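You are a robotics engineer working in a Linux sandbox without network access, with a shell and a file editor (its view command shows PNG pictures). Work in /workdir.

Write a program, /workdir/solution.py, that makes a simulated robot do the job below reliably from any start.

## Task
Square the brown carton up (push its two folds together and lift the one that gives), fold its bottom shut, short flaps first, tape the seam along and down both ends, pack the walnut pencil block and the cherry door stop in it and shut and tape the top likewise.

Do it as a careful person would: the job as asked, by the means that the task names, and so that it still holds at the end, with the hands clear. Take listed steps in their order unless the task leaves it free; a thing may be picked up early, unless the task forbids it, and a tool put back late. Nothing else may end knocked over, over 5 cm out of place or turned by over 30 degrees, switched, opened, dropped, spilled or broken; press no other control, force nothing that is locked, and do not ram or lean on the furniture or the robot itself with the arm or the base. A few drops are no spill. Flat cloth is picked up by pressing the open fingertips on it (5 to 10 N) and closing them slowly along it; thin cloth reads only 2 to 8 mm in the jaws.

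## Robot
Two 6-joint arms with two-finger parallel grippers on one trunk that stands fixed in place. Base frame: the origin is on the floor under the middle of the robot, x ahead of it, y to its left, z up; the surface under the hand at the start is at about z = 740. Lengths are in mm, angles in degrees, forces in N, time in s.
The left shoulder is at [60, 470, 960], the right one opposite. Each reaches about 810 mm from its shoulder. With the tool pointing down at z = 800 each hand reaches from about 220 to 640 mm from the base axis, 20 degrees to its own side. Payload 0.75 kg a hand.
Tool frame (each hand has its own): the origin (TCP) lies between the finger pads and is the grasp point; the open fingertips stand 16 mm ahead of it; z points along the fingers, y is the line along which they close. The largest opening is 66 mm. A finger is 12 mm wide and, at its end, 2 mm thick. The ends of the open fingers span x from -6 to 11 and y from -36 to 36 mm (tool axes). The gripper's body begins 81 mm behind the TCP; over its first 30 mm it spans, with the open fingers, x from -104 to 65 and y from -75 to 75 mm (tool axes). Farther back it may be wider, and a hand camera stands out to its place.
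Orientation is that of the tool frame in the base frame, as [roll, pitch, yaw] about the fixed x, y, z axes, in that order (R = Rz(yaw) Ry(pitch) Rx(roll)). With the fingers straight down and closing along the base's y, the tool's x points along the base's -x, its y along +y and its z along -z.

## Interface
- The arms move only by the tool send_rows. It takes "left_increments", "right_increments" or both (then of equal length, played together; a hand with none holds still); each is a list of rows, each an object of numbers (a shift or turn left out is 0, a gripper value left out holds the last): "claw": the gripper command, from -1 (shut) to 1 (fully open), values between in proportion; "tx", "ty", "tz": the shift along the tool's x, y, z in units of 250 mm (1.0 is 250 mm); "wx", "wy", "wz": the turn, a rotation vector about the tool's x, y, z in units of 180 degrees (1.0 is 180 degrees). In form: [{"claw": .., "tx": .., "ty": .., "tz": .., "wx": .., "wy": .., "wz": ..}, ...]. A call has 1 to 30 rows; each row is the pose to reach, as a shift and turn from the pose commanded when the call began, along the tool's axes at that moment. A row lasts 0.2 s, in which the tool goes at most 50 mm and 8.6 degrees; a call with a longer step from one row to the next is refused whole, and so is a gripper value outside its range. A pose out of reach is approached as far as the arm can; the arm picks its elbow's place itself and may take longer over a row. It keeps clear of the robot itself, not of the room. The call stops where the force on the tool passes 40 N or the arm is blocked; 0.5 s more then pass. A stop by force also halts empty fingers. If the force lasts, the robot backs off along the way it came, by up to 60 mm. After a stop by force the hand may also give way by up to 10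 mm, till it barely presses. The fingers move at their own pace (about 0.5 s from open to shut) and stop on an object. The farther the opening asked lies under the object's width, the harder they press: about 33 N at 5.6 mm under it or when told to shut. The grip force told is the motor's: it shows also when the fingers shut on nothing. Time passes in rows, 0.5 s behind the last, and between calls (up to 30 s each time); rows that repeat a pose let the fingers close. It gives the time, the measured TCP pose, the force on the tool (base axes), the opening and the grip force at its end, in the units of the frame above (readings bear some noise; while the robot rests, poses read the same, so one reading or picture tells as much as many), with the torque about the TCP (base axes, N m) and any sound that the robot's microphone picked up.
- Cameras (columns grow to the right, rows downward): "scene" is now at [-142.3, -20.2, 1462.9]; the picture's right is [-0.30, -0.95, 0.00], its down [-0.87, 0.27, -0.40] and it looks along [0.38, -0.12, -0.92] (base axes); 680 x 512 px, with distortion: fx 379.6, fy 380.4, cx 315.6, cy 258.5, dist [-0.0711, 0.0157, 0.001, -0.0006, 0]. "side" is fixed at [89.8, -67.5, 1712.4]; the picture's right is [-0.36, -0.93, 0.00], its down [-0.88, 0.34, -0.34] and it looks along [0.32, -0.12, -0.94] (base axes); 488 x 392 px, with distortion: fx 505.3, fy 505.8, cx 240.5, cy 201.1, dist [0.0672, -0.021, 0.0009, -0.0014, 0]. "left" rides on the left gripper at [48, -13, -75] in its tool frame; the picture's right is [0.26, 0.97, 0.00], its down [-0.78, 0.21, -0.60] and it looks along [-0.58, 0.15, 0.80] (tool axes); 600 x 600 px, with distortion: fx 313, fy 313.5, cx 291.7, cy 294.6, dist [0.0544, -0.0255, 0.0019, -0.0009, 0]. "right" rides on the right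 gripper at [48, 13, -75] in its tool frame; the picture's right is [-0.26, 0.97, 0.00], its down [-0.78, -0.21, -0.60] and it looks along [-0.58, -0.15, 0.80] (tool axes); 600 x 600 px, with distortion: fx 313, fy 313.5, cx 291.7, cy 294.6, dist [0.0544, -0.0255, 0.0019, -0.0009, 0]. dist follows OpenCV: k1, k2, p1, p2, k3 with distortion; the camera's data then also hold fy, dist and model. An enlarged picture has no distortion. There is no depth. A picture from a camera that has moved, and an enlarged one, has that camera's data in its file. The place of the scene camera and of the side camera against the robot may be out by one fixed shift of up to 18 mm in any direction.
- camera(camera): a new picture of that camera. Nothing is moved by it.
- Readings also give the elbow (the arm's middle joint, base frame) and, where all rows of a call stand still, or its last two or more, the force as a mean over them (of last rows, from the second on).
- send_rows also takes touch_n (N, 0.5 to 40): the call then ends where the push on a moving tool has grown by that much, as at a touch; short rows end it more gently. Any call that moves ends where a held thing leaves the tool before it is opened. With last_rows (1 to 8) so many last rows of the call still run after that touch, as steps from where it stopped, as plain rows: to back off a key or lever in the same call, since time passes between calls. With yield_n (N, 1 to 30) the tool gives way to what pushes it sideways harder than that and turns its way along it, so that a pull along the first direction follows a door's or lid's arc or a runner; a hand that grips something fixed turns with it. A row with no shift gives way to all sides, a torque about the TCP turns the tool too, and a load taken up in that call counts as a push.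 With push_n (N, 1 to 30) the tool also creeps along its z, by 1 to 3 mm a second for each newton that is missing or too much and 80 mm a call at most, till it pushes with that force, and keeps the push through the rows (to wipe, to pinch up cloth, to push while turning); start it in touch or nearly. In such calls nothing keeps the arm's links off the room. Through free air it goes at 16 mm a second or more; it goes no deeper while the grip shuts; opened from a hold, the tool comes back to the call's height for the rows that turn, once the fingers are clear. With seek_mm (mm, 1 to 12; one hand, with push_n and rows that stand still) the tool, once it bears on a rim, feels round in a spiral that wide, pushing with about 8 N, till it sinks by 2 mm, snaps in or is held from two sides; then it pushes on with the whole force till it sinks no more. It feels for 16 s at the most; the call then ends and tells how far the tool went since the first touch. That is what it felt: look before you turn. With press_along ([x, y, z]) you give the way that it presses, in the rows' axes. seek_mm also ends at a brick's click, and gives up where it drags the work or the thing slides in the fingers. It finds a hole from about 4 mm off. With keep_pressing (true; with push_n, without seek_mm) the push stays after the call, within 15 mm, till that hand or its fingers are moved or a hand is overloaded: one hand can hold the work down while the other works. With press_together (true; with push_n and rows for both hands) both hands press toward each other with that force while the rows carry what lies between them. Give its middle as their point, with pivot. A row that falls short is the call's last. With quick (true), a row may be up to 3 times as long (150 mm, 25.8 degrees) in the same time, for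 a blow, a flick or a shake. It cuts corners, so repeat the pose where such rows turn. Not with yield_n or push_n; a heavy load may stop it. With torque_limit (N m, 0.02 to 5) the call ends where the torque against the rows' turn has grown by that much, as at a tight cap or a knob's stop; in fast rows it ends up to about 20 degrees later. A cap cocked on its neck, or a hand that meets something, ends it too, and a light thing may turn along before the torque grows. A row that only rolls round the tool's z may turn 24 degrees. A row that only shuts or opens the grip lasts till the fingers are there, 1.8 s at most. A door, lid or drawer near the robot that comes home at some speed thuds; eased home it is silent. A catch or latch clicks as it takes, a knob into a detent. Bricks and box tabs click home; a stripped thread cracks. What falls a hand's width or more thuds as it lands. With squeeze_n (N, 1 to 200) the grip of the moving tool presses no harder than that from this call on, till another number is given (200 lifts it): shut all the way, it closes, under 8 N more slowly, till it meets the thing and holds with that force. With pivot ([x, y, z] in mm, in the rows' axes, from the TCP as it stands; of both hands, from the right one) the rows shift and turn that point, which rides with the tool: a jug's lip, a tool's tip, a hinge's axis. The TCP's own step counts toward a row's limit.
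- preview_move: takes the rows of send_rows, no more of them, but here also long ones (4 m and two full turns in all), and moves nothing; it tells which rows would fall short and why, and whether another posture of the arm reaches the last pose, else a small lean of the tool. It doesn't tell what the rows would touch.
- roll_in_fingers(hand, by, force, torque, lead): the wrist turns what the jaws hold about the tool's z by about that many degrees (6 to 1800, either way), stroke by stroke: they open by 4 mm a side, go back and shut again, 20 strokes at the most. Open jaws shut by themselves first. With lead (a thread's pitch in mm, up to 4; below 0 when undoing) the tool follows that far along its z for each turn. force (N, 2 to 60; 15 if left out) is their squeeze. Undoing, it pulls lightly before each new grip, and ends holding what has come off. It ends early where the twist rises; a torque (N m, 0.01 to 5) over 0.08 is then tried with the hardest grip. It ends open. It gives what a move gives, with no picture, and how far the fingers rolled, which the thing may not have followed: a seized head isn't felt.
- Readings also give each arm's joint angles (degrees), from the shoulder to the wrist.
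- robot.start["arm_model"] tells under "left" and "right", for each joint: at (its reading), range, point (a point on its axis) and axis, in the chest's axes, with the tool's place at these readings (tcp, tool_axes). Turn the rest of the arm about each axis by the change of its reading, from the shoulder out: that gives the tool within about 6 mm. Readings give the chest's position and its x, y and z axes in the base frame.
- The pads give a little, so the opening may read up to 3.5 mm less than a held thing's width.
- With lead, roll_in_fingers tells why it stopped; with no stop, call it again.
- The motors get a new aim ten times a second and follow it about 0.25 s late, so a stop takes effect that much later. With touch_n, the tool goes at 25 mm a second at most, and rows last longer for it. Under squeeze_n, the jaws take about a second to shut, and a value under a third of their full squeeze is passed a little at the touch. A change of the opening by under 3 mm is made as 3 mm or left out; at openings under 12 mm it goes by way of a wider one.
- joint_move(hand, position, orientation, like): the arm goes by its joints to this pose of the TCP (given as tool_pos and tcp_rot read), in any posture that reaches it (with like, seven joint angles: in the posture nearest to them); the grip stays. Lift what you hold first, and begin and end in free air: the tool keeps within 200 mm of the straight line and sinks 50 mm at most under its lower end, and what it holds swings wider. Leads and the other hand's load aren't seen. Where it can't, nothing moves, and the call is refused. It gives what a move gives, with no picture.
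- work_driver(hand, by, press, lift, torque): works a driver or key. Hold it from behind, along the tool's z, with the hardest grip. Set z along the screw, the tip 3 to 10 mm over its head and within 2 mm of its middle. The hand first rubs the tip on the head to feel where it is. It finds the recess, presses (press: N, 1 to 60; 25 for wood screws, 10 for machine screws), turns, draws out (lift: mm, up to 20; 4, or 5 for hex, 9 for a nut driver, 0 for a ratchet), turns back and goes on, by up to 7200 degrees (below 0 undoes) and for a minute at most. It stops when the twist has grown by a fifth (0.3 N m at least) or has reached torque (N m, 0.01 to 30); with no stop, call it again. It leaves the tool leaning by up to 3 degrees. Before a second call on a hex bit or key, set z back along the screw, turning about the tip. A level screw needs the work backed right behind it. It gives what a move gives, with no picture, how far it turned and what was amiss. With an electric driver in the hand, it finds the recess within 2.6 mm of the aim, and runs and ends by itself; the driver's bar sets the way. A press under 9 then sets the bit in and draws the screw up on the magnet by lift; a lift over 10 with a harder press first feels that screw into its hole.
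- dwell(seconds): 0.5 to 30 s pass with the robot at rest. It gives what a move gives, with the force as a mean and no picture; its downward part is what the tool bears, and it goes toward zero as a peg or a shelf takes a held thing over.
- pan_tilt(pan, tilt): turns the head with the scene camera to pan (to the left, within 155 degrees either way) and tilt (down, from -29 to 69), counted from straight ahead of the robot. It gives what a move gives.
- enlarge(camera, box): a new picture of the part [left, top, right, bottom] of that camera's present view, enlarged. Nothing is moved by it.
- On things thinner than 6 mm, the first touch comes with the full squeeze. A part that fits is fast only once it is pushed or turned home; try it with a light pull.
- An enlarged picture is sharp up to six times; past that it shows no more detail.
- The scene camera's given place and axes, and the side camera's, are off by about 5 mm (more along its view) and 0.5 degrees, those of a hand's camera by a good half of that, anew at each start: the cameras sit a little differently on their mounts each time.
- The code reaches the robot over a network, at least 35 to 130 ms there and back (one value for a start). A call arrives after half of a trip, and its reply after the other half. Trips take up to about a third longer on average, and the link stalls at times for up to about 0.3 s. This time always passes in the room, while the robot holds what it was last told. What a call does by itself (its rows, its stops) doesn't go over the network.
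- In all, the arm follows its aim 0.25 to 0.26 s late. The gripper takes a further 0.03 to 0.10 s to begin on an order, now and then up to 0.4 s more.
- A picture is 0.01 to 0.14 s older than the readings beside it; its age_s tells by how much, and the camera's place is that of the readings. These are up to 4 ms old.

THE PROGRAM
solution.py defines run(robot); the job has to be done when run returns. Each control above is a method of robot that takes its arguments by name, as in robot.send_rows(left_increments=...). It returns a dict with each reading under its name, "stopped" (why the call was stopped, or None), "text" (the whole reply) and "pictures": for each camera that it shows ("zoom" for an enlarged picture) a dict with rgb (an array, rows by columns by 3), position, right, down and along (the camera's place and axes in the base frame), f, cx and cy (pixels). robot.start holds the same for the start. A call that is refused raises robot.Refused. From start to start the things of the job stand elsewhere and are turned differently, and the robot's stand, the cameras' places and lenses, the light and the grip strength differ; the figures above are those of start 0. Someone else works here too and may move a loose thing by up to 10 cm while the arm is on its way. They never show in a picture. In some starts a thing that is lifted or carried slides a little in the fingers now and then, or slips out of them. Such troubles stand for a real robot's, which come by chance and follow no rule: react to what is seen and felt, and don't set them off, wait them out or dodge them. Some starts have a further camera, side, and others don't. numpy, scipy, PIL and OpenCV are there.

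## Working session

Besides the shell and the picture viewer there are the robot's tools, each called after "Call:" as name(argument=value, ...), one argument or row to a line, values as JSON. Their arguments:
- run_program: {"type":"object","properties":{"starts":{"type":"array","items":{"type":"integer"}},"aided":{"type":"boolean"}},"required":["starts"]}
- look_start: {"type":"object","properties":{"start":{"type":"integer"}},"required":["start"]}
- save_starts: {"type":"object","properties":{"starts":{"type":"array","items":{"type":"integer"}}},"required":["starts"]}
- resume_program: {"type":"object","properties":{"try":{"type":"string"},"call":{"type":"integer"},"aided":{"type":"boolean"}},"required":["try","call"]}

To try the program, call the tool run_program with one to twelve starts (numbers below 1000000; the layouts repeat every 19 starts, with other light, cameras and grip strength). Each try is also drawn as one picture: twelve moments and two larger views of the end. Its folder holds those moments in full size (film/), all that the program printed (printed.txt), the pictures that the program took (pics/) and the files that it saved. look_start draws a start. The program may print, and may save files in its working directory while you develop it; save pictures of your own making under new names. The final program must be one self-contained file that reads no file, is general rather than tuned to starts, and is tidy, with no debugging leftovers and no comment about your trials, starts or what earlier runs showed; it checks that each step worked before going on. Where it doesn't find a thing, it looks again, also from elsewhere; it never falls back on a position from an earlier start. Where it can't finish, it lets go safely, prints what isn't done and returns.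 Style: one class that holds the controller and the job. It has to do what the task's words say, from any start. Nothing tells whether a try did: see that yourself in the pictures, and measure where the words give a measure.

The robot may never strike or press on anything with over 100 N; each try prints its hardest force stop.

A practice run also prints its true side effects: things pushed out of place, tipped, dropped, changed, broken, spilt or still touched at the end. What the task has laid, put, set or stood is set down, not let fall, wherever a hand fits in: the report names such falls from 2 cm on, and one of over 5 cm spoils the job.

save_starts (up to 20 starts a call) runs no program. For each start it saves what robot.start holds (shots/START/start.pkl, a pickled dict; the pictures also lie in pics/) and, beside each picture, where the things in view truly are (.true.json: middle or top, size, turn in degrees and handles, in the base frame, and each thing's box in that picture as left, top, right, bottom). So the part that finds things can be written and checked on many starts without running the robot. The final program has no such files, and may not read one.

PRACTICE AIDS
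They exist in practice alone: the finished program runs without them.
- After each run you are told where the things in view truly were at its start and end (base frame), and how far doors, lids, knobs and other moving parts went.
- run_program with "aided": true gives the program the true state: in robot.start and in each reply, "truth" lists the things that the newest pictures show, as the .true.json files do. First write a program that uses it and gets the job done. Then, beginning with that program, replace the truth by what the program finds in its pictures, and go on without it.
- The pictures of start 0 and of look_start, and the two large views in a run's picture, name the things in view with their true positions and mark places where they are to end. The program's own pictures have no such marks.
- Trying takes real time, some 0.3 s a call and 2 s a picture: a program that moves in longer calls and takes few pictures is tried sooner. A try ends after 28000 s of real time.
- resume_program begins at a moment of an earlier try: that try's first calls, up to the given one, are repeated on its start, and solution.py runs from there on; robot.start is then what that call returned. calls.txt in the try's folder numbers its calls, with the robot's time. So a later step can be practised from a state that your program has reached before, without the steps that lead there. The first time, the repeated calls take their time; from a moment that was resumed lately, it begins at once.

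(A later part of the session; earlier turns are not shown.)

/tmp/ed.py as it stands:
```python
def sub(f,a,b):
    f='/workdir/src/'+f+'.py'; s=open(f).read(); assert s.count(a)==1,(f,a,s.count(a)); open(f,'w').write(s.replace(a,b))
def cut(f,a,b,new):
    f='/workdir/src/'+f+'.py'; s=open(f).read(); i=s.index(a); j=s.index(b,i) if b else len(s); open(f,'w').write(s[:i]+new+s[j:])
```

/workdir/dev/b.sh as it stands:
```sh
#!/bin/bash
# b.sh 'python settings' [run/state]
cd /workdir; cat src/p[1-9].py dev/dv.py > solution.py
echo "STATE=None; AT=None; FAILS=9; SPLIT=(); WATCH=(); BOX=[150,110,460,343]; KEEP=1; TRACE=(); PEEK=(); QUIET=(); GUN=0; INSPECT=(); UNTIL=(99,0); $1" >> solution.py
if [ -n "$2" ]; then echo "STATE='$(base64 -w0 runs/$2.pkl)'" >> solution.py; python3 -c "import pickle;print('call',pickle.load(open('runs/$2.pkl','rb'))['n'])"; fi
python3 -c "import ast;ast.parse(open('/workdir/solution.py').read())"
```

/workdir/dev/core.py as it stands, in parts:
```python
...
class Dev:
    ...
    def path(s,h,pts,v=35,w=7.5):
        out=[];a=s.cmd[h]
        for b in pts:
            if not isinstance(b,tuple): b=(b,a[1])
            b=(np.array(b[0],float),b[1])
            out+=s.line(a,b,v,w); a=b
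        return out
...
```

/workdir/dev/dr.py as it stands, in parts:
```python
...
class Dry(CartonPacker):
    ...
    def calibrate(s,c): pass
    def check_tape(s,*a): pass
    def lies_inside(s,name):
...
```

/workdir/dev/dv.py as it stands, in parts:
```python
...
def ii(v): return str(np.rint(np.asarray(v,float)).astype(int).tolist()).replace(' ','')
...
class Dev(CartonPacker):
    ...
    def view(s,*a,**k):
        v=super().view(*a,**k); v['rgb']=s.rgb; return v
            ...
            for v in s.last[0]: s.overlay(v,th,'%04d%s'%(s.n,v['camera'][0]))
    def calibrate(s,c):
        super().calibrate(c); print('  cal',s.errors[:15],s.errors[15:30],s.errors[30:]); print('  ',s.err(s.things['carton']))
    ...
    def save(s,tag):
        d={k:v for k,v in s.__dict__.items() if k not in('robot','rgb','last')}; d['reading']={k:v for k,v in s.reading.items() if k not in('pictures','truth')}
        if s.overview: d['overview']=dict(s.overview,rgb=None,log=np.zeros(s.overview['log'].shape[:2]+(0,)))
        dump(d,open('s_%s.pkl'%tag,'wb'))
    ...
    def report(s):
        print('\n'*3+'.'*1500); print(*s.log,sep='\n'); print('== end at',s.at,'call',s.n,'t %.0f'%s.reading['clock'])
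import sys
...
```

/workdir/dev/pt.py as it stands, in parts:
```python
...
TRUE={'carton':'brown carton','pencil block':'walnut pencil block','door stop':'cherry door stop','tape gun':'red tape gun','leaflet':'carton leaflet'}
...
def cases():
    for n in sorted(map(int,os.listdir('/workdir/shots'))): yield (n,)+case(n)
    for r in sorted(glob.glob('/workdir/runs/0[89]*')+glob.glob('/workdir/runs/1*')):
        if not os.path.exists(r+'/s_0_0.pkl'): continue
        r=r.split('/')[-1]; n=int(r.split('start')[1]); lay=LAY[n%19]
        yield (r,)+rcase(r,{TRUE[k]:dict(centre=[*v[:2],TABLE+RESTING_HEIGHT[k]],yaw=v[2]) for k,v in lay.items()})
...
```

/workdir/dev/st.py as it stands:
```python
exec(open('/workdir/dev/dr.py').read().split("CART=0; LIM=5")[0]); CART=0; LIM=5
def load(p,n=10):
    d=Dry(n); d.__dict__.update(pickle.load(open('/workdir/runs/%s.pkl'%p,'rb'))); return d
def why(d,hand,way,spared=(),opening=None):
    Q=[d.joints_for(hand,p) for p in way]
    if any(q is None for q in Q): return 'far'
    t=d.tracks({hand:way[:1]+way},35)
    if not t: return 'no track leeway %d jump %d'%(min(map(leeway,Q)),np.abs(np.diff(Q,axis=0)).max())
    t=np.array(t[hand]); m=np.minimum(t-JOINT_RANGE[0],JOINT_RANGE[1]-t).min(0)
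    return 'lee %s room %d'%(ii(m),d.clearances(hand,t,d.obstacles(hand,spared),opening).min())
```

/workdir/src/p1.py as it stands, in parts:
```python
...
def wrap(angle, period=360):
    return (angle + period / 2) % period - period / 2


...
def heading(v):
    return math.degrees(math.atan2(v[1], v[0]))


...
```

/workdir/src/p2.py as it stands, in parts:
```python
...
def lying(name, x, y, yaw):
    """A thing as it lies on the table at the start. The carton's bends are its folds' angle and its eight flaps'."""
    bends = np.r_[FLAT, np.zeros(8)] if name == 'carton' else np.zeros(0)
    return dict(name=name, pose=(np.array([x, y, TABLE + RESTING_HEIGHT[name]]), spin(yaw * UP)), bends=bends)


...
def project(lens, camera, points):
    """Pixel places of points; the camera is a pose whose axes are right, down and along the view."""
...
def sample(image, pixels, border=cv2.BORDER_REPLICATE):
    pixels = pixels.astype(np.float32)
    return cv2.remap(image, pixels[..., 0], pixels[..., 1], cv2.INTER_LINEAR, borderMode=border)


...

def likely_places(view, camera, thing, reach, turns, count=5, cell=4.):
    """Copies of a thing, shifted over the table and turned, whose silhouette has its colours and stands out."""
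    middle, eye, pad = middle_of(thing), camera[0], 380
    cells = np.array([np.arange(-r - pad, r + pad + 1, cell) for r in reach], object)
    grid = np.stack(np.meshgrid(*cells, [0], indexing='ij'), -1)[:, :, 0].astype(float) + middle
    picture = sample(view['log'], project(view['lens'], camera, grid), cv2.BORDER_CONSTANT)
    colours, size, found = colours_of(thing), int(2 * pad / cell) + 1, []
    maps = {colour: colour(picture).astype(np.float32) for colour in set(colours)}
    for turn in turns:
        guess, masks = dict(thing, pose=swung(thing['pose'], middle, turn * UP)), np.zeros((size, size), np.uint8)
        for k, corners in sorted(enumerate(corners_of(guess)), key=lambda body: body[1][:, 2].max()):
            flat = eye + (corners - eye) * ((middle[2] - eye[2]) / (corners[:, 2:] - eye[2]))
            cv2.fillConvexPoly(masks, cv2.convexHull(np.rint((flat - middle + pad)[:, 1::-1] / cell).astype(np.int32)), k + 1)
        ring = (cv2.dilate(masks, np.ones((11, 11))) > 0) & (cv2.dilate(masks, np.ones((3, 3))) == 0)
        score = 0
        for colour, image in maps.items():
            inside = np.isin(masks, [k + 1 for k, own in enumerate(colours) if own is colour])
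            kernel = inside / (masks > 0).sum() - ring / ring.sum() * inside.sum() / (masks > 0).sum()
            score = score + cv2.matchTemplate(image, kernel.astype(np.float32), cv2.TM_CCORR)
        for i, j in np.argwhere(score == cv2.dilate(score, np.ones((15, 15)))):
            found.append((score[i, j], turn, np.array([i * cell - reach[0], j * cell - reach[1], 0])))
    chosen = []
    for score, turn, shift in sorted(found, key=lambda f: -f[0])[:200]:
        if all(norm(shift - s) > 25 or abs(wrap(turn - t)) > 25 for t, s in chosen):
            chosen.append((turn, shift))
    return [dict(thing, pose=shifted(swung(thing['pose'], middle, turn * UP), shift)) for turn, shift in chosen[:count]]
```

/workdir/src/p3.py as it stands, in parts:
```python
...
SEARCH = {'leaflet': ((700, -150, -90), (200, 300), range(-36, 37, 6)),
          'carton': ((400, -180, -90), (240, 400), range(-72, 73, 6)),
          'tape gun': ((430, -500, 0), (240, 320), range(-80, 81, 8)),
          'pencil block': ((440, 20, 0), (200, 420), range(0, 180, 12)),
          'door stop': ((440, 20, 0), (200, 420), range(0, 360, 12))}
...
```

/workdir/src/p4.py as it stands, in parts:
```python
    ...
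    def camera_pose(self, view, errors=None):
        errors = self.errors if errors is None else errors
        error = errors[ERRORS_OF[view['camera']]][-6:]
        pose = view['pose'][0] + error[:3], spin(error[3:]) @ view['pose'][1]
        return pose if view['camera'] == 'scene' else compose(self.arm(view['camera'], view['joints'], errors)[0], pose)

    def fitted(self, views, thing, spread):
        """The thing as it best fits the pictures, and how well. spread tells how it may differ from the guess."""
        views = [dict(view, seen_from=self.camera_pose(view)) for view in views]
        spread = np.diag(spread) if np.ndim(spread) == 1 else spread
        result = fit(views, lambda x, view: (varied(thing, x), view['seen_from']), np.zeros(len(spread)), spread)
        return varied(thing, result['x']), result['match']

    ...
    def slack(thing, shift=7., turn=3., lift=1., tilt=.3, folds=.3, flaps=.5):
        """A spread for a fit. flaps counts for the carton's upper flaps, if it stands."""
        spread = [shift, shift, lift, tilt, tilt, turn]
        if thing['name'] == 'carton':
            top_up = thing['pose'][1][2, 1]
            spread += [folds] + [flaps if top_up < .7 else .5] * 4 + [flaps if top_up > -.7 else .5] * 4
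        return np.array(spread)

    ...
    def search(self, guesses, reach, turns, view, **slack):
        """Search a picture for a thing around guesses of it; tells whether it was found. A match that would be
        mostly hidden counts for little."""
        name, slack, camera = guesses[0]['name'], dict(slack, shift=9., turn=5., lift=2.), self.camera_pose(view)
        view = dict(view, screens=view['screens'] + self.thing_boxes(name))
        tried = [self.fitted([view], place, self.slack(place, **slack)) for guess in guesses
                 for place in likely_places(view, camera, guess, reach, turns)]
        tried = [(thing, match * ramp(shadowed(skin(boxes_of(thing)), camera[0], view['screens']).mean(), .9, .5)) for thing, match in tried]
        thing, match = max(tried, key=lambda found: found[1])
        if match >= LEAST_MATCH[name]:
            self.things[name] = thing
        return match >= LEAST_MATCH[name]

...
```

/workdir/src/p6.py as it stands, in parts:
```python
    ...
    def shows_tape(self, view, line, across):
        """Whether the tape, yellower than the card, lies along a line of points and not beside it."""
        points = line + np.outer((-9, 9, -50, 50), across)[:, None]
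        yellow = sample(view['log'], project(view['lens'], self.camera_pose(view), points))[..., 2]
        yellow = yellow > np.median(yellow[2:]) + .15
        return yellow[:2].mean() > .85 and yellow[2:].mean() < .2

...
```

```bash
cd /workdir; sed -i 's/    def check_tape(s,\*a): pass/    def shows_tape(s,*a): return True/' dev/dr.py
(python3 dev/dr.py 'range(0,19,2)' > /tmp/dr0.txt 2>&1 &) ; cat > /tmp/lt.py <<'P'
__name__='x'
exec(open('/workdir/dev/pt.py').read())
C=[c for c in cases() if str(c[0]).startswith('084') or c[0] in range(200,219)]
name='leaflet'
for sh,cnt in ((9,5),(20,5),(20,8)):
    res=[]
    for n,d,v,T in C:
        t=T.get(TRUE[name])
        if not t: continue
        place,reach,turns=SEARCH[name]; cam=d.camera_pose(v); g=b=0
        for p in likely_places(v,cam,lying(name,*place),reach,turns,cnt):
            th,m=d.fitted([v],p,d.slack(p,sh,5.,2.)); ok=math.dist(th['pose'][0][:2],t['centre'][:2])<38 and abs(wrap(heading(th['pose'][1][:,0])-t['yaw']))<8
            if ok: g=max(g,m)
            else: b=max(b,m)
        if g<max(.5,b+.05): res.append('%s %.2f/%.2f'%(str(n)[-3:],g,b))
    print(sh,cnt,len(C),res)
P
python3 /tmp/lt.py; python3 dev/dr.py 'range(1,19,2)' > /tmp/dr1.txt 2>&1; sleep 20; cat /tmp/dr0.txt /tmp/dr1.txt | cut -c1-170
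```

```text
9 5 29 ['204 0.00/0.90', '216 0.00/0.73', '110 0.00/0.91', '111 0.00/0.35']
20 5 29 ['204 0.00/0.90', '216 0.00/0.73', '110 0.00/0.91', '111 0.00/0.38']
20 8 29 ['204 0.00/0.90', '216 0.00/0.73', '110 0.00/0.91', '111 0.49/0.38']
0 36s rows 6585 [395,-265] [395,-150] [395,-150] [395,-150] ld rd lp rp
2 37s rows 6659 [370,-85] [395,-150] [395,-150] [395,-150] ld rd lp rp
4 33s rows 6528 [370,-280] [385,-160] [385,-160] [385,-160] ld rd lp rp
6 33s rows 6795 [370,-310] [395,-160] [395,-160] [395,-160] ld rd lp rp
8 28s rows 6534 [420,-175] [395,-150] [395,-150] [395,-150] ld rd lp rp
10 27s rows 6610 [370,-235] [395,-150] [395,-150] [395,-150] ld rd lp rp
12 29s rows 6566 [370,-250] [395,-150] [395,-150] [395,-150] ld rd lp rp
14 31s rows 6517 [370,-145] [375,-150] [375,-150] [375,-150] ld rd lp rp
16 32s rows 6533 [370,-265] [395,-150] [395,-150] [395,-150] ld rd lp rp
18 30s rows 6391 [400,-240] [395,-150] [395,-150] [395,-150] ld rd lp rp
tape_half:17 r arm 10 [(6, 0), (6, 2), (6, 4), (6, 6)]
tape_half:18 r arm 10 [(6, 0), (6, 2), (6, 4), (6, 6)]
tape_half:20 r arm 10 [(9, 0), (9, 2), (9, 4), (9, 6)]
swivel:24 l joint 7 [(4, 0), (4, 2), (4, 8), (4, 10)]
lower_in:11 r things 10 [(1, 0), (1, 2), (1, 4), (1, 6)]
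lower_in:13 r things 10 [(2, 0), (2, 2), (2, 6), (2, 8)]
swivel:26 r joint 10 [(1, 14), (4, 0), (4, 2), (4, 4)]
swivel:27 r joint 10 [(1, 14), (4, 0), (4, 2), (4, 4)]
fold_far_flap:8 r things 1 [(9, 2)]
drag:20 l joint 1 [(3, 4)]
drag:21 l joint 1 [(3, 4)]
drag:22 l joint 1 [(4, 4)]
drag:22 l pitch 1 [(5, 4)]
drag:24 l joint 1 [(5, 4)]
drag:24 l pitch 1 [(5, 4)]
drag:26 l joint 1 [(5, 4)]
drag:26 l pitch 1 [(5, 4)]
tear_off:3 r joint 2 [(4, 6), (5, 4)]
pick:2 r joint 1 [(1, 4)]
pick:4 l joint 1 [(3, 6)]
pick:6 l joint 1 [(3, 6)]
hand_over:17 l joint 1 [(3, 6)]
lower_in:9 r joint 1 [(2, 14)]
swivel:31 l things 1 [(9, 14)]
swivel:29 r joint 1 [(4, 14)]
1 31s rows 6775 [395,-295] [395,-170] [395,-170] [395,-170] ld rd lp rp
3 33s rows 6593 [395,-235] [395,-150] [395,-150] [395,-150] ld rd lp rp
5 30s rows 6547 [395,-175] [395,-150] [395,-150] [395,-150] ld rd lp rp
7 30s rows 6619 [370,-175] [395,-150] [395,-150] [395,-150] ld rd lp rp
9 28s rows 6603 [395,-175] [395,-150] [395,-150] [395,-150] ld rd lp rp
11 26s rows 6540 [395,-175] [395,-150] [395,-150] [395,-150] ld rd lp rp
13 29s rows 6542 [395,-145] [395,-150] [395,-150] [395,-150] ld rd lp rp
15 32s rows 6622 [395,-175] [395,-150] [395,-150] [395,-150] ld rd lp rp
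17 33s rows 6647 [395,-175] [395,-150] [395,-150] [395,-150] ld rd lp rp
tape_half:17 r arm 9 [(6, 1), (6, 3), (6, 5), (6, 7)]
tape_half:18 r arm 9 [(6, 1), (6, 3), (6, 5), (6, 7)]
tape_half:20 r arm 9 [(9, 1), (9, 3), (9, 5), (9, 7)]
tear_off:3 r joint 1 [(3, 1)]
swivel:24 l joint 9 [(4, 1), (4, 3), (4, 5), (4, 7)]
pick:2 r joint 2 [(4, 1), (5, 5)]
lower_in:11 r things 9 [(1, 1), (1, 3), (1, 5), (1, 7)]
lower_in:13 r things 9 [(2, 1), (2, 3), (2, 5), (2, 7)]
swivel:26 r joint 9 [(4, 1), (4, 3), (4, 5), (4, 7)]
swivel:27 r joint 9 [(4, 1), (4, 3), (4, 5), (4, 7)]
fold_far_flap:8 r things 1 [(9, 13)]
release_flap:4 r things 1 [(10, 13)]
release_flap:5 r things 1 [(10, 13)]
```

```bash
cd /workdir; python3 - <<'P'
import sys; sys.path.insert(0,'/tmp')
from ed import *
sub('p2',"count=5, cell=4.","count=8, cell=4.")
sub('p4',"name, slack, camera = guesses[0]['name'], dict(slack, shift=9., turn=5., lift=2.), self.camera_pose(view)\n","name, camera = guesses[0]['name'], self.camera_pose(view)\n        slack = dict(slack, shift=20. if name == 'leaflet' else 9., turn=5., lift=2.)\n")
s=open('/workdir/dev/dv.py').read()
s=s.replace("    def calibrate(s,c):",'''    def shows_tape(s,view,line,across):
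        ok=super().shows_tape(view,line,across); px=project(view['lens'],s.camera_pose(view),line+np.outer((-9,9,-50,50),across)[:,None]); y=sample(view['log'],px)[...,2]
        print('  %d tape %s %s %s'%(s.n,view['camera'],ok,ii(100*(np.percentile(y,[10,90],axis=1).T-np.median(y[2:])).ravel()))); im=view['rgb'].copy()
        for q in px.reshape(-1,2): cv2.circle(im,tuple(np.rint(q).astype(int).tolist()),1,(0,0,255),-1)
        Image.fromarray(im).save('t%04d%s.jpg'%(s.n,view['camera'][0]),quality=88); return ok
    def calibrate(s,c):''')
s=s.replace("'.'*1500","'.'*1300")
open('/workdir/dev/dv.py','w').write(s)
P
dev/b.sh "FAILS=7"
```

```text
(no output)
```

Call:
run_program(
  starts=[110,111,114,115,116,117,124,104,120,121,126,122],
  aided=true,
)

```text
start 110: the program ran to its end; ended at 1031 s after 480 calls; force stops 0; side effects: none; picture: runs/091_start110/film.png
truly, at the start (base frame, mm): brown carton middle [445.0, -130.0, 742.0], turned -90.0 degrees; walnut pencil block middle [553.0, 168.0, 759.0], turned -99.0 degrees; brown carton inside top [400.0, -130.0, 818.0], turned -90.0 degrees; cherry door stop middle [381.0, 168.0, 757.0], turned 78.0 degrees; brown carton front bottom flap middle [356.0, -130.0, 742.0], turned to 0.0 degrees (shut 90.0, open 0.0); brown carton left bottom flap middle [360.0, -100.0, 748.0], turned to 0.0 degrees (shut 90.0, open 0.0); brown carton back bottom flap middle [356.0, -280.0, 751.0], turned to 0.0 degrees (shut 90.0, open 0.0); brown carton left wall middle [445.0, -100.0, 748.0], turned to 2.0 degrees (shut 90.0, open 0.0); brown carton back wall middle [445.0, -280.0, 751.0], turned to 178.0 degrees (shut 90.0, open 0.0); brown carton left top flap middle [530.0, -100.0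, 748.0], turned to 0.0 degrees (shut 90.0, open 0.0); brown carton front top flap middle [534.0, -130.0, 742.0], turned to 0.0 degrees (shut 90.0, open 0.0); brown carton back top flap middle [534.0, -280.0, 751.0], turned to 0.0 degrees (shut 90.0, open 0.0)
truly, at the end (base frame, mm): brown carton middle [326.0, -140.0, 866.0], turned -96.0 degrees; walnut pencil block middle [553.0, 168.0, 759.0], turned -99.0 degrees; brown carton inside top [402.0, -147.0, 911.0], turned -96.0 degrees; cherry door stop middle [381.0, 168.0, 757.0], turned 78.0 degrees; red tape gun middle [471.0, -481.0, 769.0], turned -2.0 degrees; brown carton right wall middle [392.0, -256.0, 866.0], turned to 88.5 degrees (shut 90.0, open 0.0); brown carton right bottom flap middle [396.0, -218.0, 913.0], turned to 90.0 degrees (shut 90.0, open 0.0); brown carton left wall middle [412.0, -43.0, 866.0], turned to 88.5 degrees (shut 90.0, open 0.0); brown carton right top flap middle [391.0, -256.0, 782.0], turned to -0.0 degrees (shut 90.0, open 0.0); blue buffing cloth middle [651.0, 405.0, 758.0], its own corners [[542.0, 376.0, 741.0], [650.0, 402.0, 741.0], [771.0, 472.0, 741.0], [674.0, 341.0, 741.0]], 26% lying open; brown carton left bottom flap middle [408.0, -81.0, 913.0], turned to 90.0 degrees (shut 90.0, open 0.0)
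truly, parts that move: brown carton front bottom flap turns from 90 (shut) to 0 (open) degrees: 0 at the start, -3.2 to 90.3 on the way, 90.3 at the end; brown carton left bottom flap turns from 90 (shut) to 0 (open) degrees: 0 at the start, 0 to 137.6 on the way, 90 at the end; brown carton back bottom flap turns from 90 (shut) to 0 (open) degrees: 0 at the start, -14.7 to 90.3 on the way, 90.3 at the end; brown carton left wall turns from 90 (shut) to 0 (open) degrees: 2 at the start, 2 to 134.8 on the way, 88.5 at the end; brown carton back wall turns from 90 (shut) to 0 (open) degrees: 178 at the start, 45.2 to 178 on the way, 91.5 at the end; brown carton left top flap turns from 90 (shut) to 0 (open) degrees: 0 at the start, 0 to 0 on the way, 0 at the end; brown carton front top flap turns from 90 (shut) to 0 (open) degrees: 0 at the start, -0.1 to 3.4 on the way, 1.8 at the end; brown carton back top flap turns from 90 (shut) to 0 (open) degrees: 0 at the start, -0.9 to 5.8 on the way, 1.7 at the end
9
  452 see tape gun 0.58 at [472,-481,768] yaw -1 err [2,-1,-1] 0 tilt 0/0
  456 see tape gun 0.61 at [472,-481,768] yaw -1 err [2,-1,-1] 0 tilt 0/0
  461 held 0.73 at [455,-486,978] yaw -2 err [2,0,1] 1 tilt 54/55 in tool [-52,19,77] [-1,-127,0] pivot 52 across -2 dip 54 roller [536,-539,864]
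  463 held 0.60 at [460,-485,973] yaw 0 err [1,-1,-1] 2 tilt 56/56 in tool [3,17,101] [0,-88,2] pivot 92 across -2 dip 56 roller [536,-535,854]
== 7_4 tape_half call 463 t 994 cpu 92
  464 see carton 0.75 at [399,-149,866] yaw -95 bends [88,64,87,88,84,3,1,1,0] true [88,90,90,90,90,2,2,0,0] err [-3,1,0] [-2,1,0]
!! 465 7_4 the long flaps are not shut tape_half:1674 [88,90,90,90,90,2,2,0,0]
  470 held 0.62 at [455,-489,961] yaw 0 err [2,0,-3] 3 tilt 58/57 in tool [2,18,102] [0,-88,2] pivot 91 across -3 dip 58 roller [528,-538,839]



....................................................................................................................................................................................................................................................................................................................................................................................................................................................................................................................................................................................................................................................................................................................................................................................................................................................................................................................................................................................................................................................................................................................................................................................................................................................................................................................................................
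!! 336 7_4 a hand found nothing to press on tape_half:1695 press:790 [88,90,90,90,90,2,5,0,0]
!! 381 7_4 the long flaps are not shut tape_half:1674 [88,90,90,90,90,2,2,0,0]
!! 424 7_4 the long flaps are not shut tape_half:1674 [88,90,90,90,90,2,2,0,0]
!! 465 7_4 the long flaps are not shut tape_half:1674 [88,90,90,90,90,2,2,0,0]
== end at (7, 0) call 480 t 1031

start 111: the program ran to its end; ended at 1749 s after 843 calls; force stops 1, the hardest at 49 N; side effects: order wedge on the floor; order wedge was dropped, not set down; picture: runs/091_start111/film.png
truly, at the start (base frame, mm): brown carton middle [521.0, -337.0, 742.0], turned -92.0 degrees; walnut pencil block middle [579.0, 45.0, 759.0], turned 11.0 degrees; brown carton inside top [476.0, -336.0, 818.0], turned -92.0 degrees; cherry door stop middle [408.0, 71.0, 757.0], turned -91.0 degrees; brown carton back bottom flap middle [428.0, -485.0, 751.0], turned to 0.0 degrees (shut 90.0, open 0.0); brown carton front bottom flap middle [432.0, -335.0, 742.0], turned to 0.0 degrees (shut 90.0, open 0.0); brown carton back wall middle [517.0, -487.0, 751.0], turned to 178.0 degrees (shut 90.0, open 0.0); brown carton left bottom flap middle [437.0, -305.0, 748.0], turned to 0.0 degrees (shut 90.0, open 0.0); brown carton left wall middle [521.0, -307.0, 748.0], turned to 2.0 degrees (shut 90.0, open 0.0); brown carton back top flap middle [606.0, -490.0, 751.0], turned to 0.0 degrees (shut 90.0, open 0.0); brown carton front top flap middle [610.0, -340.0, 742.0], turned to 0.0 degrees (shut 90.0, open 0.0); brown carton left top flap middle [606.0, -310.0, 748.0], turned to 0.0 degrees (shut 90.0, open 0.0); red tape gun middle [489.0, -673.0, 769.0], turned -2.0 degrees; carton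 leaflet middle [807.0, -301.0, 873.0], turned -93.0 degrees
truly, at the end (base frame, mm): brown carton middle [323.0, -161.0, 792.0], turned 89.0 degrees; walnut pencil block middle [579.0, 45.0, 759.0], turned 11.0 degrees; brown carton inside top [400.0, -162.0, 748.0], turned 89.0 degrees; cherry door stop middle [435.0, 104.0, 4.0], turned 8.0 degrees; red tape gun middle [489.0, -665.0, 769.0], turned 2.0 degrees; brown carton left top flap middle [398.0, -266.0, 877.0], turned to 0.0 degrees (shut 90.0, open 0.0); brown carton left wall middle [398.0, -266.0, 792.0], turned to 87.7 degrees (shut 90.0, open 0.0); brown carton right top flap middle [401.0, -52.0, 877.0], turned to 0.0 degrees (shut 90.0, open 0.0); brown carton right wall middle [402.0, -52.0, 792.0], turned to 87.7 degrees (shut 90.0, open 0.0)
truly, parts that move: brown carton back bottom flap turns from 90 (shut) to 0 (open) degrees: 0 at the start, -13.8 to 90.3 on the way, 90.3 at the end; brown carton front bottom flap turns from 90 (shut) to 0 (open) degrees: 0 at the start, -1.3 to 90.3 on the way, 90.3 at the end; brown carton back wall turns from 90 (shut) to 0 (open) degrees: 178 at the start, 45 to 178 on the way, 92.3 at the end; brown carton left bottom flap turns from 90 (shut) to 0 (open) degrees: 0 at the start, 0 to 137.2 on the way, 90 at the end; brown carton left wall turns from 90 (shut) to 0 (open) degrees: 2 at the start, 2 to 135 on the way, 87.7 at the end; brown carton back top flap turns from 90 (shut) to 0 (open) degrees: 0 at the start, -13.8 to 4.7 on the way, 0.1 at the end; brown carton front top flap turns from 90 (shut) to 0 (open) degrees: 0 at the start, -0.7 to 2.1 on the way, 0.5 at the end; brown carton left top flap turns from 90 (shut) to 0 (open) degrees: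 0 at the start, 0 to 0 on the way, 0 at the end
64
  830 search door stop FAIL
  830 search door stop FAIL
  831 see door stop 0.00 FAIL at [271,22,757] yaw -119 err [-164,-82,753] 52 tilt 0/164
  834 see door stop 0.00 FAIL at [271,22,757] yaw -119 err [-164,-82,753] 52 tilt 0/164
  835 search door stop FAIL
  835 search door stop FAIL
  836 see door stop 0.00 FAIL at [271,22,757] yaw -119 err [-164,-82,753] 52 tilt 0/164
!! 839 12_0 the door stop is not to be seen pack:1837 find:1033 [?,?,?,?,?,?,?,?,?]



....................................................................................................................................................................................................................................................................................................................................................................................................................................................................................................................................................................................................................................................................................................................................................................................................................................................................................................................................................................................................................................................................................................................................................................................................................................................................................................................................................
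!! 156 4_0 a move was stopped: stopped in row 2 (right hand): the force on the tool passed its limit  pop_open:1205 move:2012 move:768 [2,0,0,0,0,0,0,0,?]
!! 505 9_3 the right hand cannot reach tape_half:1683 travel:894 [88,90,90,90,90,0,1,0,0]
!! 582 9_3 the right hand cannot reach tape_half:1683 travel:894 [88,90,90,90,90,0,1,0,0]
!! 756 12_0 the door stop is no longer where it was pack:1840 hand_over:1753 pick:1570 [88,90,90,90,90,0,0,?,0]
!! 797 12_0 the door stop is not to be seen pack:1837 find:1033 [?,?,?,?,?,?,?,?,?]
!! 818 12_0 the door stop is not to be seen pack:1837 find:1033 [?,?,?,?,?,?,?,?,?]
!! 839 12_0 the door stop is not to be seen pack:1837 find:1033 [?,?,?,?,?,?,?,?,?]
== end at (12, 0) call 843 t 1749

start 114: the program ran to its end; ended at 979 s after 424 calls; force stops 0; side effects: order gun is still touched; picture: runs/091_start114/film.png
truly, at the start (base frame, mm): brown carton middle [345.0, -280.0, 742.0], turned -90.0 degrees; walnut pencil block middle [436.0, 89.0, 759.0], turned 95.0 degrees; brown carton inside top [300.0, -280.0, 818.0], turned -90.0 degrees; cherry door stop middle [293.0, 77.0, 757.0], turned -125.0 degrees; brown carton back wall middle [345.0, -430.0, 751.0], turned to 178.0 degrees (shut 90.0, open 0.0); brown carton back top flap middle [434.0, -430.0, 751.0], turned to 0.0 degrees (shut 90.0, open 0.0); brown carton left wall middle [345.0, -250.0, 748.0], turned to 2.0 degrees (shut 90.0, open 0.0); brown carton back bottom flap middle [256.0, -430.0, 751.0], turned to 0.0 degrees (shut 90.0, open 0.0); brown carton left top flap middle [430.0, -250.0, 748.0], turned to 0.0 degrees (shut 90.0, open 0.0); brown carton left bottom flap middle [260.0, -250.0, 748.0], turned to 0.0 degrees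 (shut 90.0, open 0.0); red tape gun middle [365.0, -630.0, 769.0], turned 0.0 degrees; brown carton front top flap middle [434.0, -280.0, 742.0], turned to 0.0 degrees (shut 90.0, open 0.0); brown carton front bottom flap middle [256.0, -280.0, 742.0], turned to 0.0 degrees (shut 90.0, open 0.0); carton leaflet middle [645.0, -280.0, 873.0], turned -90.0 degrees; blue buffing cloth middle [551.0, 255.0, 758.0], its own corners [[442.0, 226.0, 741.0], [550.0, 252.0, 741.0], [671.0, 322.0, 741.0], [574.0, 191.0, 741.0]], 26% lying open
truly, at the end (base frame, mm): brown carton middle [310.0, -153.0, 866.0], turned -91.0 degrees; walnut pencil block middle [436.0, 89.0, 759.0], turned 95.0 degrees; brown carton inside top [386.0, -154.0, 911.0], turned -91.0 degrees; cherry door stop middle [293.0, 77.0, 757.0], turned -125.0 degrees; red tape gun middle [328.0, -347.0, 767.0], turned -2.0 degrees; blue buffing cloth middle [551.0, 255.0, 758.0], its own corners [[442.0, 226.0, 741.0], [550.0, 252.0, 741.0], [671.0, 322.0, 741.0], [574.0, 191.0, 741.0]], 26% lying open; brown carton right wall middle [385.0, -262.0, 866.0], turned to 88.8 degrees (shut 90.0, open 0.0); brown carton right bottom flap middle [386.0, -224.0, 915.0], turned to 88.0 degrees (shut 90.0, open 0.0); brown carton right top flap middle [385.0, -262.0, 782.0], turned to -0.0 degrees (shut 90.0, open 0.0); brown carton left wall middle [388.0, -48.0, 866.0], turned to 88.8 degrees (shut 90.0, open 0.0); brown carton left bottom flap middle [387.0, -87.0, 915.0], turned to 88.0 degrees (shut 90.0, open 0.0)
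truly, parts that move: brown carton back wall turns from 90 (shut) to 0 (open) degrees: 178 at the start, 45 to 178 on the way, 91.2 at the end; brown carton back top flap turns from 90 (shut) to 0 (open) degrees: 0 at the start, -1 to 7.9 on the way, 1.9 at the end; brown carton left wall turns from 90 (shut) to 0 (open) degrees: 2 at the start, 2 to 135 on the way, 88.8 at the end; brown carton back bottom flap turns from 90 (shut) to 0 (open) degrees: 0 at the start, -13.4 to 90.4 on the way, 53.2 at the end; brown carton left top flap turns from 90 (shut) to 0 (open) degrees: 0 at the start, 0 to 0 on the way, 0 at the end; brown carton left bottom flap turns from 90 (shut) to 0 (open) degrees: 0 at the start, 0 to 137.5 on the way, 88 at the end; brown carton front top flap turns from 90 (shut) to 0 (open) degrees: 0 at the start, -1.9 to 2.8 on the way, 0.4 at the end; brown carton front bottom flap turns from 90 (shut) to 0 (open) degrees: 0 at the start, -1.6 to 90.4 on the way, 53.2 at the end
-155,866] yaw -90 bends [89,45,54,90,93,1,1,0,0] true [89,?,?,88,88,?,?,?,0] err [2,1,0] [2,2,0]
== 7_2 shut_long_flaps call 393 t 903 cpu 92
  394 see carton 0.81 at [387,-155,866] yaw -90 bends [89,45,54,90,93,1,1,1,0] true [89,?,?,88,88,?,?,?,0] err [3,1,0] [2,2,0]
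  402 see carton 0.76 at [390,-155,866] yaw -90 bends [88,48,87,90,93,1,1,1,0] true [89,53,90,90,90,0,4,0,0] err [1,1,1] [2,2,0]
== 7_3 take_gun call 412 t 945 cpu 96
  413 see tape gun 0.55 at [335,-349,766] yaw -4 err [7,-2,-1] -2 tilt 179/176
  417 see tape gun 0.78 at [340,-348,766] yaw -3 err [12,-1,-1] -1 tilt 179/176
!! 418 7_3 the tape gun is no longer where it was take_gun:1591 pick:1570 still_there:1045 [89,90,90,90,90,0,4,0,0]



....................................................................................................................................................................................................................................................................................................................................................................................................................................................................................................................................................................................................................................................................................................................................................................................................................................................................................................................................................................................................................................................................................................................................................................................................................................................................................................................................................
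!! 319 7_3 the tape gun has slipped out of the hand take_gun:1599 move:2012 move:768 [89,86,87,90,90,3,6,0,?]
!! 353 7_3 the tape gun has slipped out of the hand take_gun:1593 nudge:771 move:2012 [89,87,87,90,90,0,4,0,0]
!! 385 7_3 the tape gun is no longer where it was take_gun:1591 pick:1570 still_there:1045 [89,90,90,90,90,0,4,0,0]
!! 418 7_3 the tape gun is no longer where it was take_gun:1591 pick:1570 still_there:1045 [89,90,90,90,90,0,4,0,0]
== end at (7, 0) call 424 t 979

start 115: the program ran to its end; ended at 1345 s after 617 calls; force stops 0; side effects: none; picture: runs/091_start115/film.png
truly, at the start (base frame, mm): brown carton middle [377.0, -370.0, 742.0], turned -54.0 degrees; walnut pencil block middle [551.0, 74.0, 759.0], turned 132.0 degrees; brown carton inside top [341.0, -397.0, 819.0], turned -54.0 degrees; cherry door stop middle [350.0, 52.0, 757.0], turned 126.0 degrees; brown carton left bottom flap middle [291.0, -396.0, 749.0], turned to 0.0 degrees (shut 90.0, open 0.0); brown carton front bottom flap middle [305.0, -422.0, 742.0], turned to 0.0 degrees (shut 90.0, open 0.0); brown carton back bottom flap middle [393.0, -544.0, 751.0], turned to 0.2 degrees (shut 90.0, open 0.0); brown carton left wall middle [360.0, -346.0, 749.0], turned to 2.0 degrees (shut 90.0, open 0.0); brown carton back wall middle [465.0, -492.0, 751.0], turned to 178.0 degrees (shut 90.0, open 0.0); brown carton left top flap middle [428.0, -296.0, 749.0], turned to 0.0 degrees (shut 90.0, open 0.0); brown carton front top flap middle [449.0, -318.0, 742.0], turned to 0.0 degrees (shut 90.0, open 0.0); brown carton back top flap middle [537.0, -440.0, 751.0], turned to 0.0 degrees (shut 90.0, open 0.0); red tape gun middle [491.0, -648.0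, 769.0], turned -12.0 degrees; blue buffing cloth middle [651.0, 255.0, 758.0], its own corners [[542.0, 226.0, 741.0], [650.0, 252.0, 741.0], [771.0, 322.0, 741.0], [674.0, 191.0, 741.0]], 26% lying open
truly, at the end (base frame, mm): brown carton middle [316.0, -167.0, 792.0], turned 90.0 degrees; walnut pencil block middle [551.0, 74.0, 759.0], turned 132.0 degrees; brown carton inside top [392.0, -167.0, 748.0], turned 90.0 degrees; cherry door stop middle [290.0, 42.0, 757.0], turned 5.0 degrees; red tape gun middle [498.0, -644.0, 769.0], turned -8.0 degrees; brown carton left top flap middle [392.0, -274.0, 877.0], turned to -0.0 degrees (shut 90.0, open 0.0); brown carton left wall middle [392.0, -274.0, 792.0], turned to 89.4 degrees (shut 90.0, open 0.0); brown carton right top flap middle [393.0, -60.0, 877.0], turned to 0.0 degrees (shut 90.0, open 0.0); blue buffing cloth middle [651.0, 255.0, 758.0], its own corners [[542.0, 226.0, 741.0], [650.0, 252.0, 741.0], [771.0, 322.0, 741.0], [674.0, 191.0, 741.0]], 26% lying open
truly, parts that move: brown carton left bottom flap turns from 90 (shut) to 0 (open) degrees: 0 at the start, 0 to 136.9 on the way, 90 at the end; brown carton front bottom flap turns from 90 (shut) to 0 (open) degrees: 0 at the start, -2.1 to 90.4 on the way, 90.3 at the end; brown carton back bottom flap turns from 90 (shut) to 0 (open) degrees: 0.2 at the start, -14 to 90.4 on the way, 90.3 at the end; brown carton left wall turns from 90 (shut) to 0 (open) degrees: 2 at the start, 2 to 134.3 on the way, 89.4 at the end; brown carton back wall turns from 90 (shut) to 0 (open) degrees: 178 at the start, 45.7 to 178 on the way, 90.6 at the end; brown carton left top flap turns from 90 (shut) to 0 (open) degrees: 0 at the start,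 0 to 0 on the way, -0 at the end; brown carton front top flap turns from 90 (shut) to 0 (open) degrees: 0 at the start, 0 to 3.1 on the way, 0.7 at the end; brown carton back top flap turns from 90 (shut) to 0 (open) degrees: 0 at the start, -14.1 to 4.6 on the way, 0.2 at the end
,?,?,?,?,?,0,0] err [0,-1,1]
  589 see door stop 0.89 at [291,39,757] yaw 4 err [1,-3,0] 0 tilt 0/0
  596 see door stop 0.00 FAIL at [291,39,757] yaw 4 err [1,-3,0] 0 tilt 0/0
!! 597 12_0 the door stop is no longer where it was pack:1843 pick:1570 still_there:1045 [89,90,90,90,90,1,0,0,0]
== 12_0 pack call 602 t 1309 cpu 101
  603 see carton 0.83 at [393,-168,793] yaw 89 bends [90,90,90,90,90,0,2,0,-1] true [89,?,?,?,?,?,?,0,0] err [0,-1,1]
  604 see door stop 0.89 at [291,39,757] yaw 4 err [1,-3,0] 0 tilt 0/0
  611 see door stop 0.00 FAIL at [291,39,757] yaw 4 err [1,-3,0] 0 tilt 0/0
!! 612 12_0 the door stop is no longer where it was pack:1843 pick:1570 still_there:1045 [89,90,90,90,90,1,0,0,0]



....................................................................................................................................................................................................................................................................................................................................................................................................................................................................................................................................................................................................................................................................................................................................................................................................................................................................................................................................................................................................................................................................................................................................................................................................................................................................................................................................................
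!! 567 12_0 the door stop is no longer where it was pack:1843 pick:1570 still_there:1045 [89,90,90,90,90,1,0,0,0]
!! 582 12_0 the door stop is no longer where it was pack:1843 pick:1570 still_there:1045 [89,90,90,90,90,1,0,0,0]
!! 597 12_0 the door stop is no longer where it was pack:1843 pick:1570 still_there:1045 [89,90,90,90,90,1,0,0,0]
!! 612 12_0 the door stop is no longer where it was pack:1843 pick:1570 still_there:1045 [89,90,90,90,90,1,0,0,0]
== end at (12, 0) call 617 t 1345

start 116: the program ran to its end; ended at 1024 s after 465 calls; force stops 0; side effects: none; picture: runs/091_start116/film.png
truly, at the start (base frame, mm): brown carton middle [369.0, -103.0, 742.0], turned -67.0 degrees; walnut pencil block middle [475.0, 256.0, 759.0], turned 136.0 degrees; brown carton inside top [328.0, -121.0, 818.0], turned -67.0 degrees; cherry door stop middle [298.0, 239.0, 757.0], turned 174.0 degrees; brown carton left wall middle [357.0, -75.0, 748.0], turned to 2.0 degrees (shut 90.0, open 0.0); brown carton back wall middle [428.0, -240.0, 751.0], turned to 178.0 degrees (shut 90.0, open 0.0); brown carton front top flap middle [450.0, -67.0, 742.0], turned to 0.0 degrees (shut 90.0, open 0.0); brown carton front bottom flap middle [287.0, -138.0, 742.0], turned to 0.0 degrees (shut 90.0, open 0.0); brown carton left top flap middle [435.0, -41.0, 748.0], turned to 0.0 degrees (shut 90.0, open 0.0); brown carton left bottom flap middle [279.0, -109.0, 748.0], turned to 0.0 degrees (shut 90.0, open 0.0); brown carton back top flap middle [510.0, -205.0, 751.0], turned to 0.0 degrees (shut 90.0, open 0.0); brown carton back bottom flap middle [347.0, -276.0, 751.0], turned to 0.0 degrees (shut 90.0, open 0.0); red tape gun middle [395.0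, -408.0, 769.0], turned -20.0 degrees; carton leaflet middle [709.0, -60.0, 873.0], turned -81.0 degrees; blue buffing cloth middle [601.0, 455.0, 758.0], its own corners [[492.0, 426.0, 741.0], [600.0, 452.0, 741.0], [721.0, 522.0, 741.0], [624.0, 391.0, 741.0]], 26% lying open
truly, at the end (base frame, mm): brown carton middle [318.0, -138.0, 866.0], turned -91.0 degrees; walnut pencil block middle [475.0, 256.0, 759.0], turned 136.0 degrees; brown carton inside top [395.0, -140.0, 911.0], turned -91.0 degrees; cherry door stop middle [298.0, 239.0, 757.0], turned 174.0 degrees; red tape gun middle [390.0, -404.0, 769.0], turned -20.0 degrees; brown carton right wall middle [393.0, -248.0, 866.0], turned to 88.8 degrees (shut 90.0, open 0.0); brown carton right bottom flap middle [394.0, -210.0, 913.0], turned to 90.0 degrees (shut 90.0, open 0.0); blue buffing cloth middle [601.0, 455.0, 758.0], its own corners [[492.0, 426.0, 741.0], [600.0, 452.0, 741.0], [721.0, 522.0, 741.0], [624.0, 391.0, 741.0]], 26% lying open; brown carton left wall middle [397.0, -35.0, 866.0], turned to 88.8 degrees (shut 90.0, open 0.0); brown carton left bottom flap middle [396.0, -73.0, 913.0], turned to 90.0 degrees (shut 90.0, open 0.0); brown carton left top flap middle [397.0, -35.0, 782.0], turned to 0.0 degrees (shut 90.0, open 0.0)
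truly, parts that move: brown carton left wall turns from 90 (shut) to 0 (open) degrees: 2 at the start, 2 to 135 on the way, 88.8 at the end; brown carton back wall turns from 90 (shut) to 0 (open) degrees: 178 at the start, 45 to 178 on the way, 91.2 at the end; brown carton front top flap turns from 90 (shut) to 0 (open) degrees: 0 at the start, 0 to 2.9 on the way, 0.7 at the end; brown carton front bottom flap turns from 90 (shut) to 0 (open) degrees: 0 at the start, -2.8 to 90.3 on the way, 90.3 at the end; brown carton left top flap turns from 90 (shut) to 0 (open) degrees: 0 at the start, 0 to 0 on the way, 0 at the end; brown carton left bottom flap turns from 90 (shut) to 0 (open) degrees: 0 at the start, 0 to 137.2 on the way, 90 at the end; brown carton back top flap turns from 90 (shut) to 0 (open) degrees: 0 at the start, 0 to 4.1 on the way, 2 at the end; brown carton back bottom flap turns from 90 (shut) to 0 (open) degrees: 0 at the start, -13.7 to 90.3 on the way, 90.3 at the end
-25 err [1,-4,1] -2 tilt 69/69 in tool [-31,17,95] [1,-111,0] pivot 69 across 0 dip 69 roller [378,-460,835]
  447 held 0.55 at [367,-397,969] yaw -24 err [2,-4,1] -2 tilt 63/62 in tool [-11,17,101] [1,-97,0] pivot 83 across -2 dip 63 roller [406,-469,844]
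  449 held 0.59 at [366,-396,967] yaw -24 err [3,-4,1] -2 tilt 64/64 in tool [3,16,103] [1,-87,0] pivot 92 across -3 dip 64 roller [403,-467,841]
== 7_4 tape_half call 449 t 988 cpu 96
  450 see carton 0.71 at [394,-144,865] yaw -91 bends [89,60,87,88,89,2,2,1,2] true [89,90,90,90,90,1,2,0,0] err [0,-2,-1] [-1,-3,-1]
!! 451 7_4 the long flaps are not shut tape_half:1674 [89,90,90,90,90,1,2,0,0]
  456 held 0.59 at [363,-392,954] yaw -22 err [4,-2,-5] 0 tilt 65/65 in tool [6,19,110] [0,-88,1] pivot 92 across 0 dip 65 roller [400,-461,826]



....................................................................................................................................................................................................................................................................................................................................................................................................................................................................................................................................................................................................................................................................................................................................................................................................................................................................................................................................................................................................................................................................................................................................................................................................................................................................................................................................................
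!! 344 7_4 a hand found nothing to press on tape_half:1695 press:790 [89,90,90,90,90,1,4,0,?]
!! 380 7_3 the tape gun has slipped out of the hand take_gun:1593 nudge:771 move:2012 [89,90,90,90,90,1,2,0,0]
!! 412 7_4 the long flaps are not shut tape_half:1674 [89,90,90,90,90,1,2,0,0]
!! 451 7_4 the long flaps are not shut tape_half:1674 [89,90,90,90,90,1,2,0,0]
== end at (7, 0) call 465 t 1024

start 117: the program ran to its end; ended at 983 s after 459 calls; force stops 0; side effects: none; picture: runs/091_start117/film.png
truly, at the start (base frame, mm): brown carton middle [434.0, -149.0, 742.0], turned -112.0 degrees; walnut pencil block middle [444.0, 143.0, 759.0], turned -122.0 degrees; brown carton inside top [393.0, -133.0, 818.0], turned -112.0 degrees; cherry door stop middle [318.0, 141.0, 757.0], turned -94.0 degrees; brown carton front bottom flap middle [352.0, -117.0, 742.0], turned to 0.0 degrees (shut 90.0, open 0.0); brown carton left bottom flap middle [366.0, -90.0, 748.0], turned to 0.0 degrees (shut 90.0, open 0.0); brown carton left wall middle [445.0, -121.0, 748.0], turned to 2.0 degrees (shut 90.0, open 0.0); brown carton back bottom flap middle [296.0, -256.0, 751.0], turned to 0.0 degrees (shut 90.0, open 0.0); brown carton back wall middle [379.0, -289.0, 751.0], turned to 178.0 degrees (shut 90.0, open 0.0); brown carton left top flap middle [524.0, -153.0, 748.0], turned to 0.0 degrees (shut 90.0, open 0.0); brown carton front top flap middle [517.0, -182.0, 742.0], turned to 0.0 degrees (shut 90.0, open 0.0); brown carton back top flap middle [461.0, -321.0, 751.0], turned to 0.0 degrees (shut 90.0, open 0.0); carton leaflet middle [702.0, -127.0, 873.0], turned -106.0 degrees; blue buffing cloth middle [601.0, 355.0, 758.0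], its own corners [[492.0, 326.0, 741.0], [600.0, 352.0, 741.0], [721.0, 422.0, 741.0], [624.0, 291.0, 741.0]], 26% lying open
truly, at the end (base frame, mm): brown carton middle [316.0, -137.0, 866.0], turned -93.0 degrees; walnut pencil block middle [444.0, 143.0, 759.0], turned -122.0 degrees; brown carton inside top [392.0, -141.0, 911.0], turned -93.0 degrees; cherry door stop middle [318.0, 141.0, 757.0], turned -94.0 degrees; red tape gun middle [439.0, -616.0, 769.0], turned 32.0 degrees; brown carton right wall middle [387.0, -249.0, 866.0], turned to 88.7 degrees (shut 90.0, open 0.0); blue buffing cloth middle [601.0, 355.0, 758.0], its own corners [[492.0, 326.0, 741.0], [600.0, 352.0, 741.0], [721.0, 422.0, 741.0], [624.0, 291.0, 741.0]], 26% lying open; brown carton right bottom flap middle [390.0, -211.0, 913.0], turned to 90.0 degrees (shut 90.0, open 0.0); brown carton left wall middle [397.0, -36.0, 866.0], turned to 88.7 degrees (shut 90.0, open 0.0); brown carton left bottom flap middle [395.0, -74.0, 913.0], turned to 90.0 degrees (shut 90.0, open 0.0); brown carton left top flap middle [397.0, -36.0, 782.0], turned to 0.0 degrees (shut 90.0, open 0.0)
truly, parts that move: brown carton front bottom flap turns from 90 (shut) to 0 (open) degrees: 0 at the start, -3.7 to 90.3 on the way, 90.3 at the end; brown carton left bottom flap turns from 90 (shut) to 0 (open) degrees: 0 at the start, 0 to 137.3 on the way, 90 at the end; brown carton left wall turns from 90 (shut) to 0 (open) degrees: 2 at the start, 2 to 135 on the way, 88.7 at the end; brown carton back bottom flap turns from 90 (shut) to 0 (open) degrees: 0 at the start, -13.5 to 90.3 on the way, 90.3 at the end; brown carton back wall turns from 90 (shut) to 0 (open) degrees: 178 at the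 start, 45 to 178 on the way, 91.3 at the end; brown carton left top flap turns from 90 (shut) to 0 (open) degrees: 0 at the start, 0 to 0 on the way, 0 at the end; brown carton front top flap turns from 90 (shut) to 0 (open) degrees: 0 at the start, 0 to 3.1 on the way, 1.4 at the end; brown carton back top flap turns from 90 (shut) to 0 (open) degrees: 0 at the start, -0.4 to 8.6 on the way, 1.2 at the end
-92 bends [88,65,87,75,88,3,0,1,-1] true [89,?,?,90,90,?,?,0,0] err [2,-2,0] [4,-2,0]
== 7_2 shut_long_flaps call 434 t 937 cpu 87
  435 see carton 0.66 at [395,-144,866] yaw -92 bends [88,65,87,70,88,2,0,1,-1] true [89,?,?,90,90,?,?,0,0] err [2,-2,0] [4,-2,0]
  436 see carton 0.66 at [395,-144,866] yaw -92 bends [88,65,87,64,88,2,0,1,-1] true [89,?,?,90,90,?,?,0,0] err [2,-2,0] [4,-2,0]
== 7_3 take_gun call 444 t 956 cpu 89
  445 see tape gun 0.64 at [451,-586,768] yaw 20 err [5,-4,-1] 0 tilt 0/0
  449 see tape gun 0.64 at [452,-586,768] yaw 20 err [6,-4,-1] 0 tilt 0/0
STOP 453 stopped in row 8 (right hand): the held thing left the tool; the commanded pose is now the measured one
!! 454 7_3 the tape gun has slipped out of the hand take_gun:1593 nudge:771 move:2012 [89,90,90,90,90,1,1,0,0]



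....................................................................................................................................................................................................................................................................................................................................................................................................................................................................................................................................................................................................................................................................................................................................................................................................................................................................................................................................................................................................................................................................................................................................................................................................................................................................................................................................................
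!! 334 7_4 a hand found nothing to press on tape_half:1695 press:790 [89,90,90,90,90,2,8,0,0]
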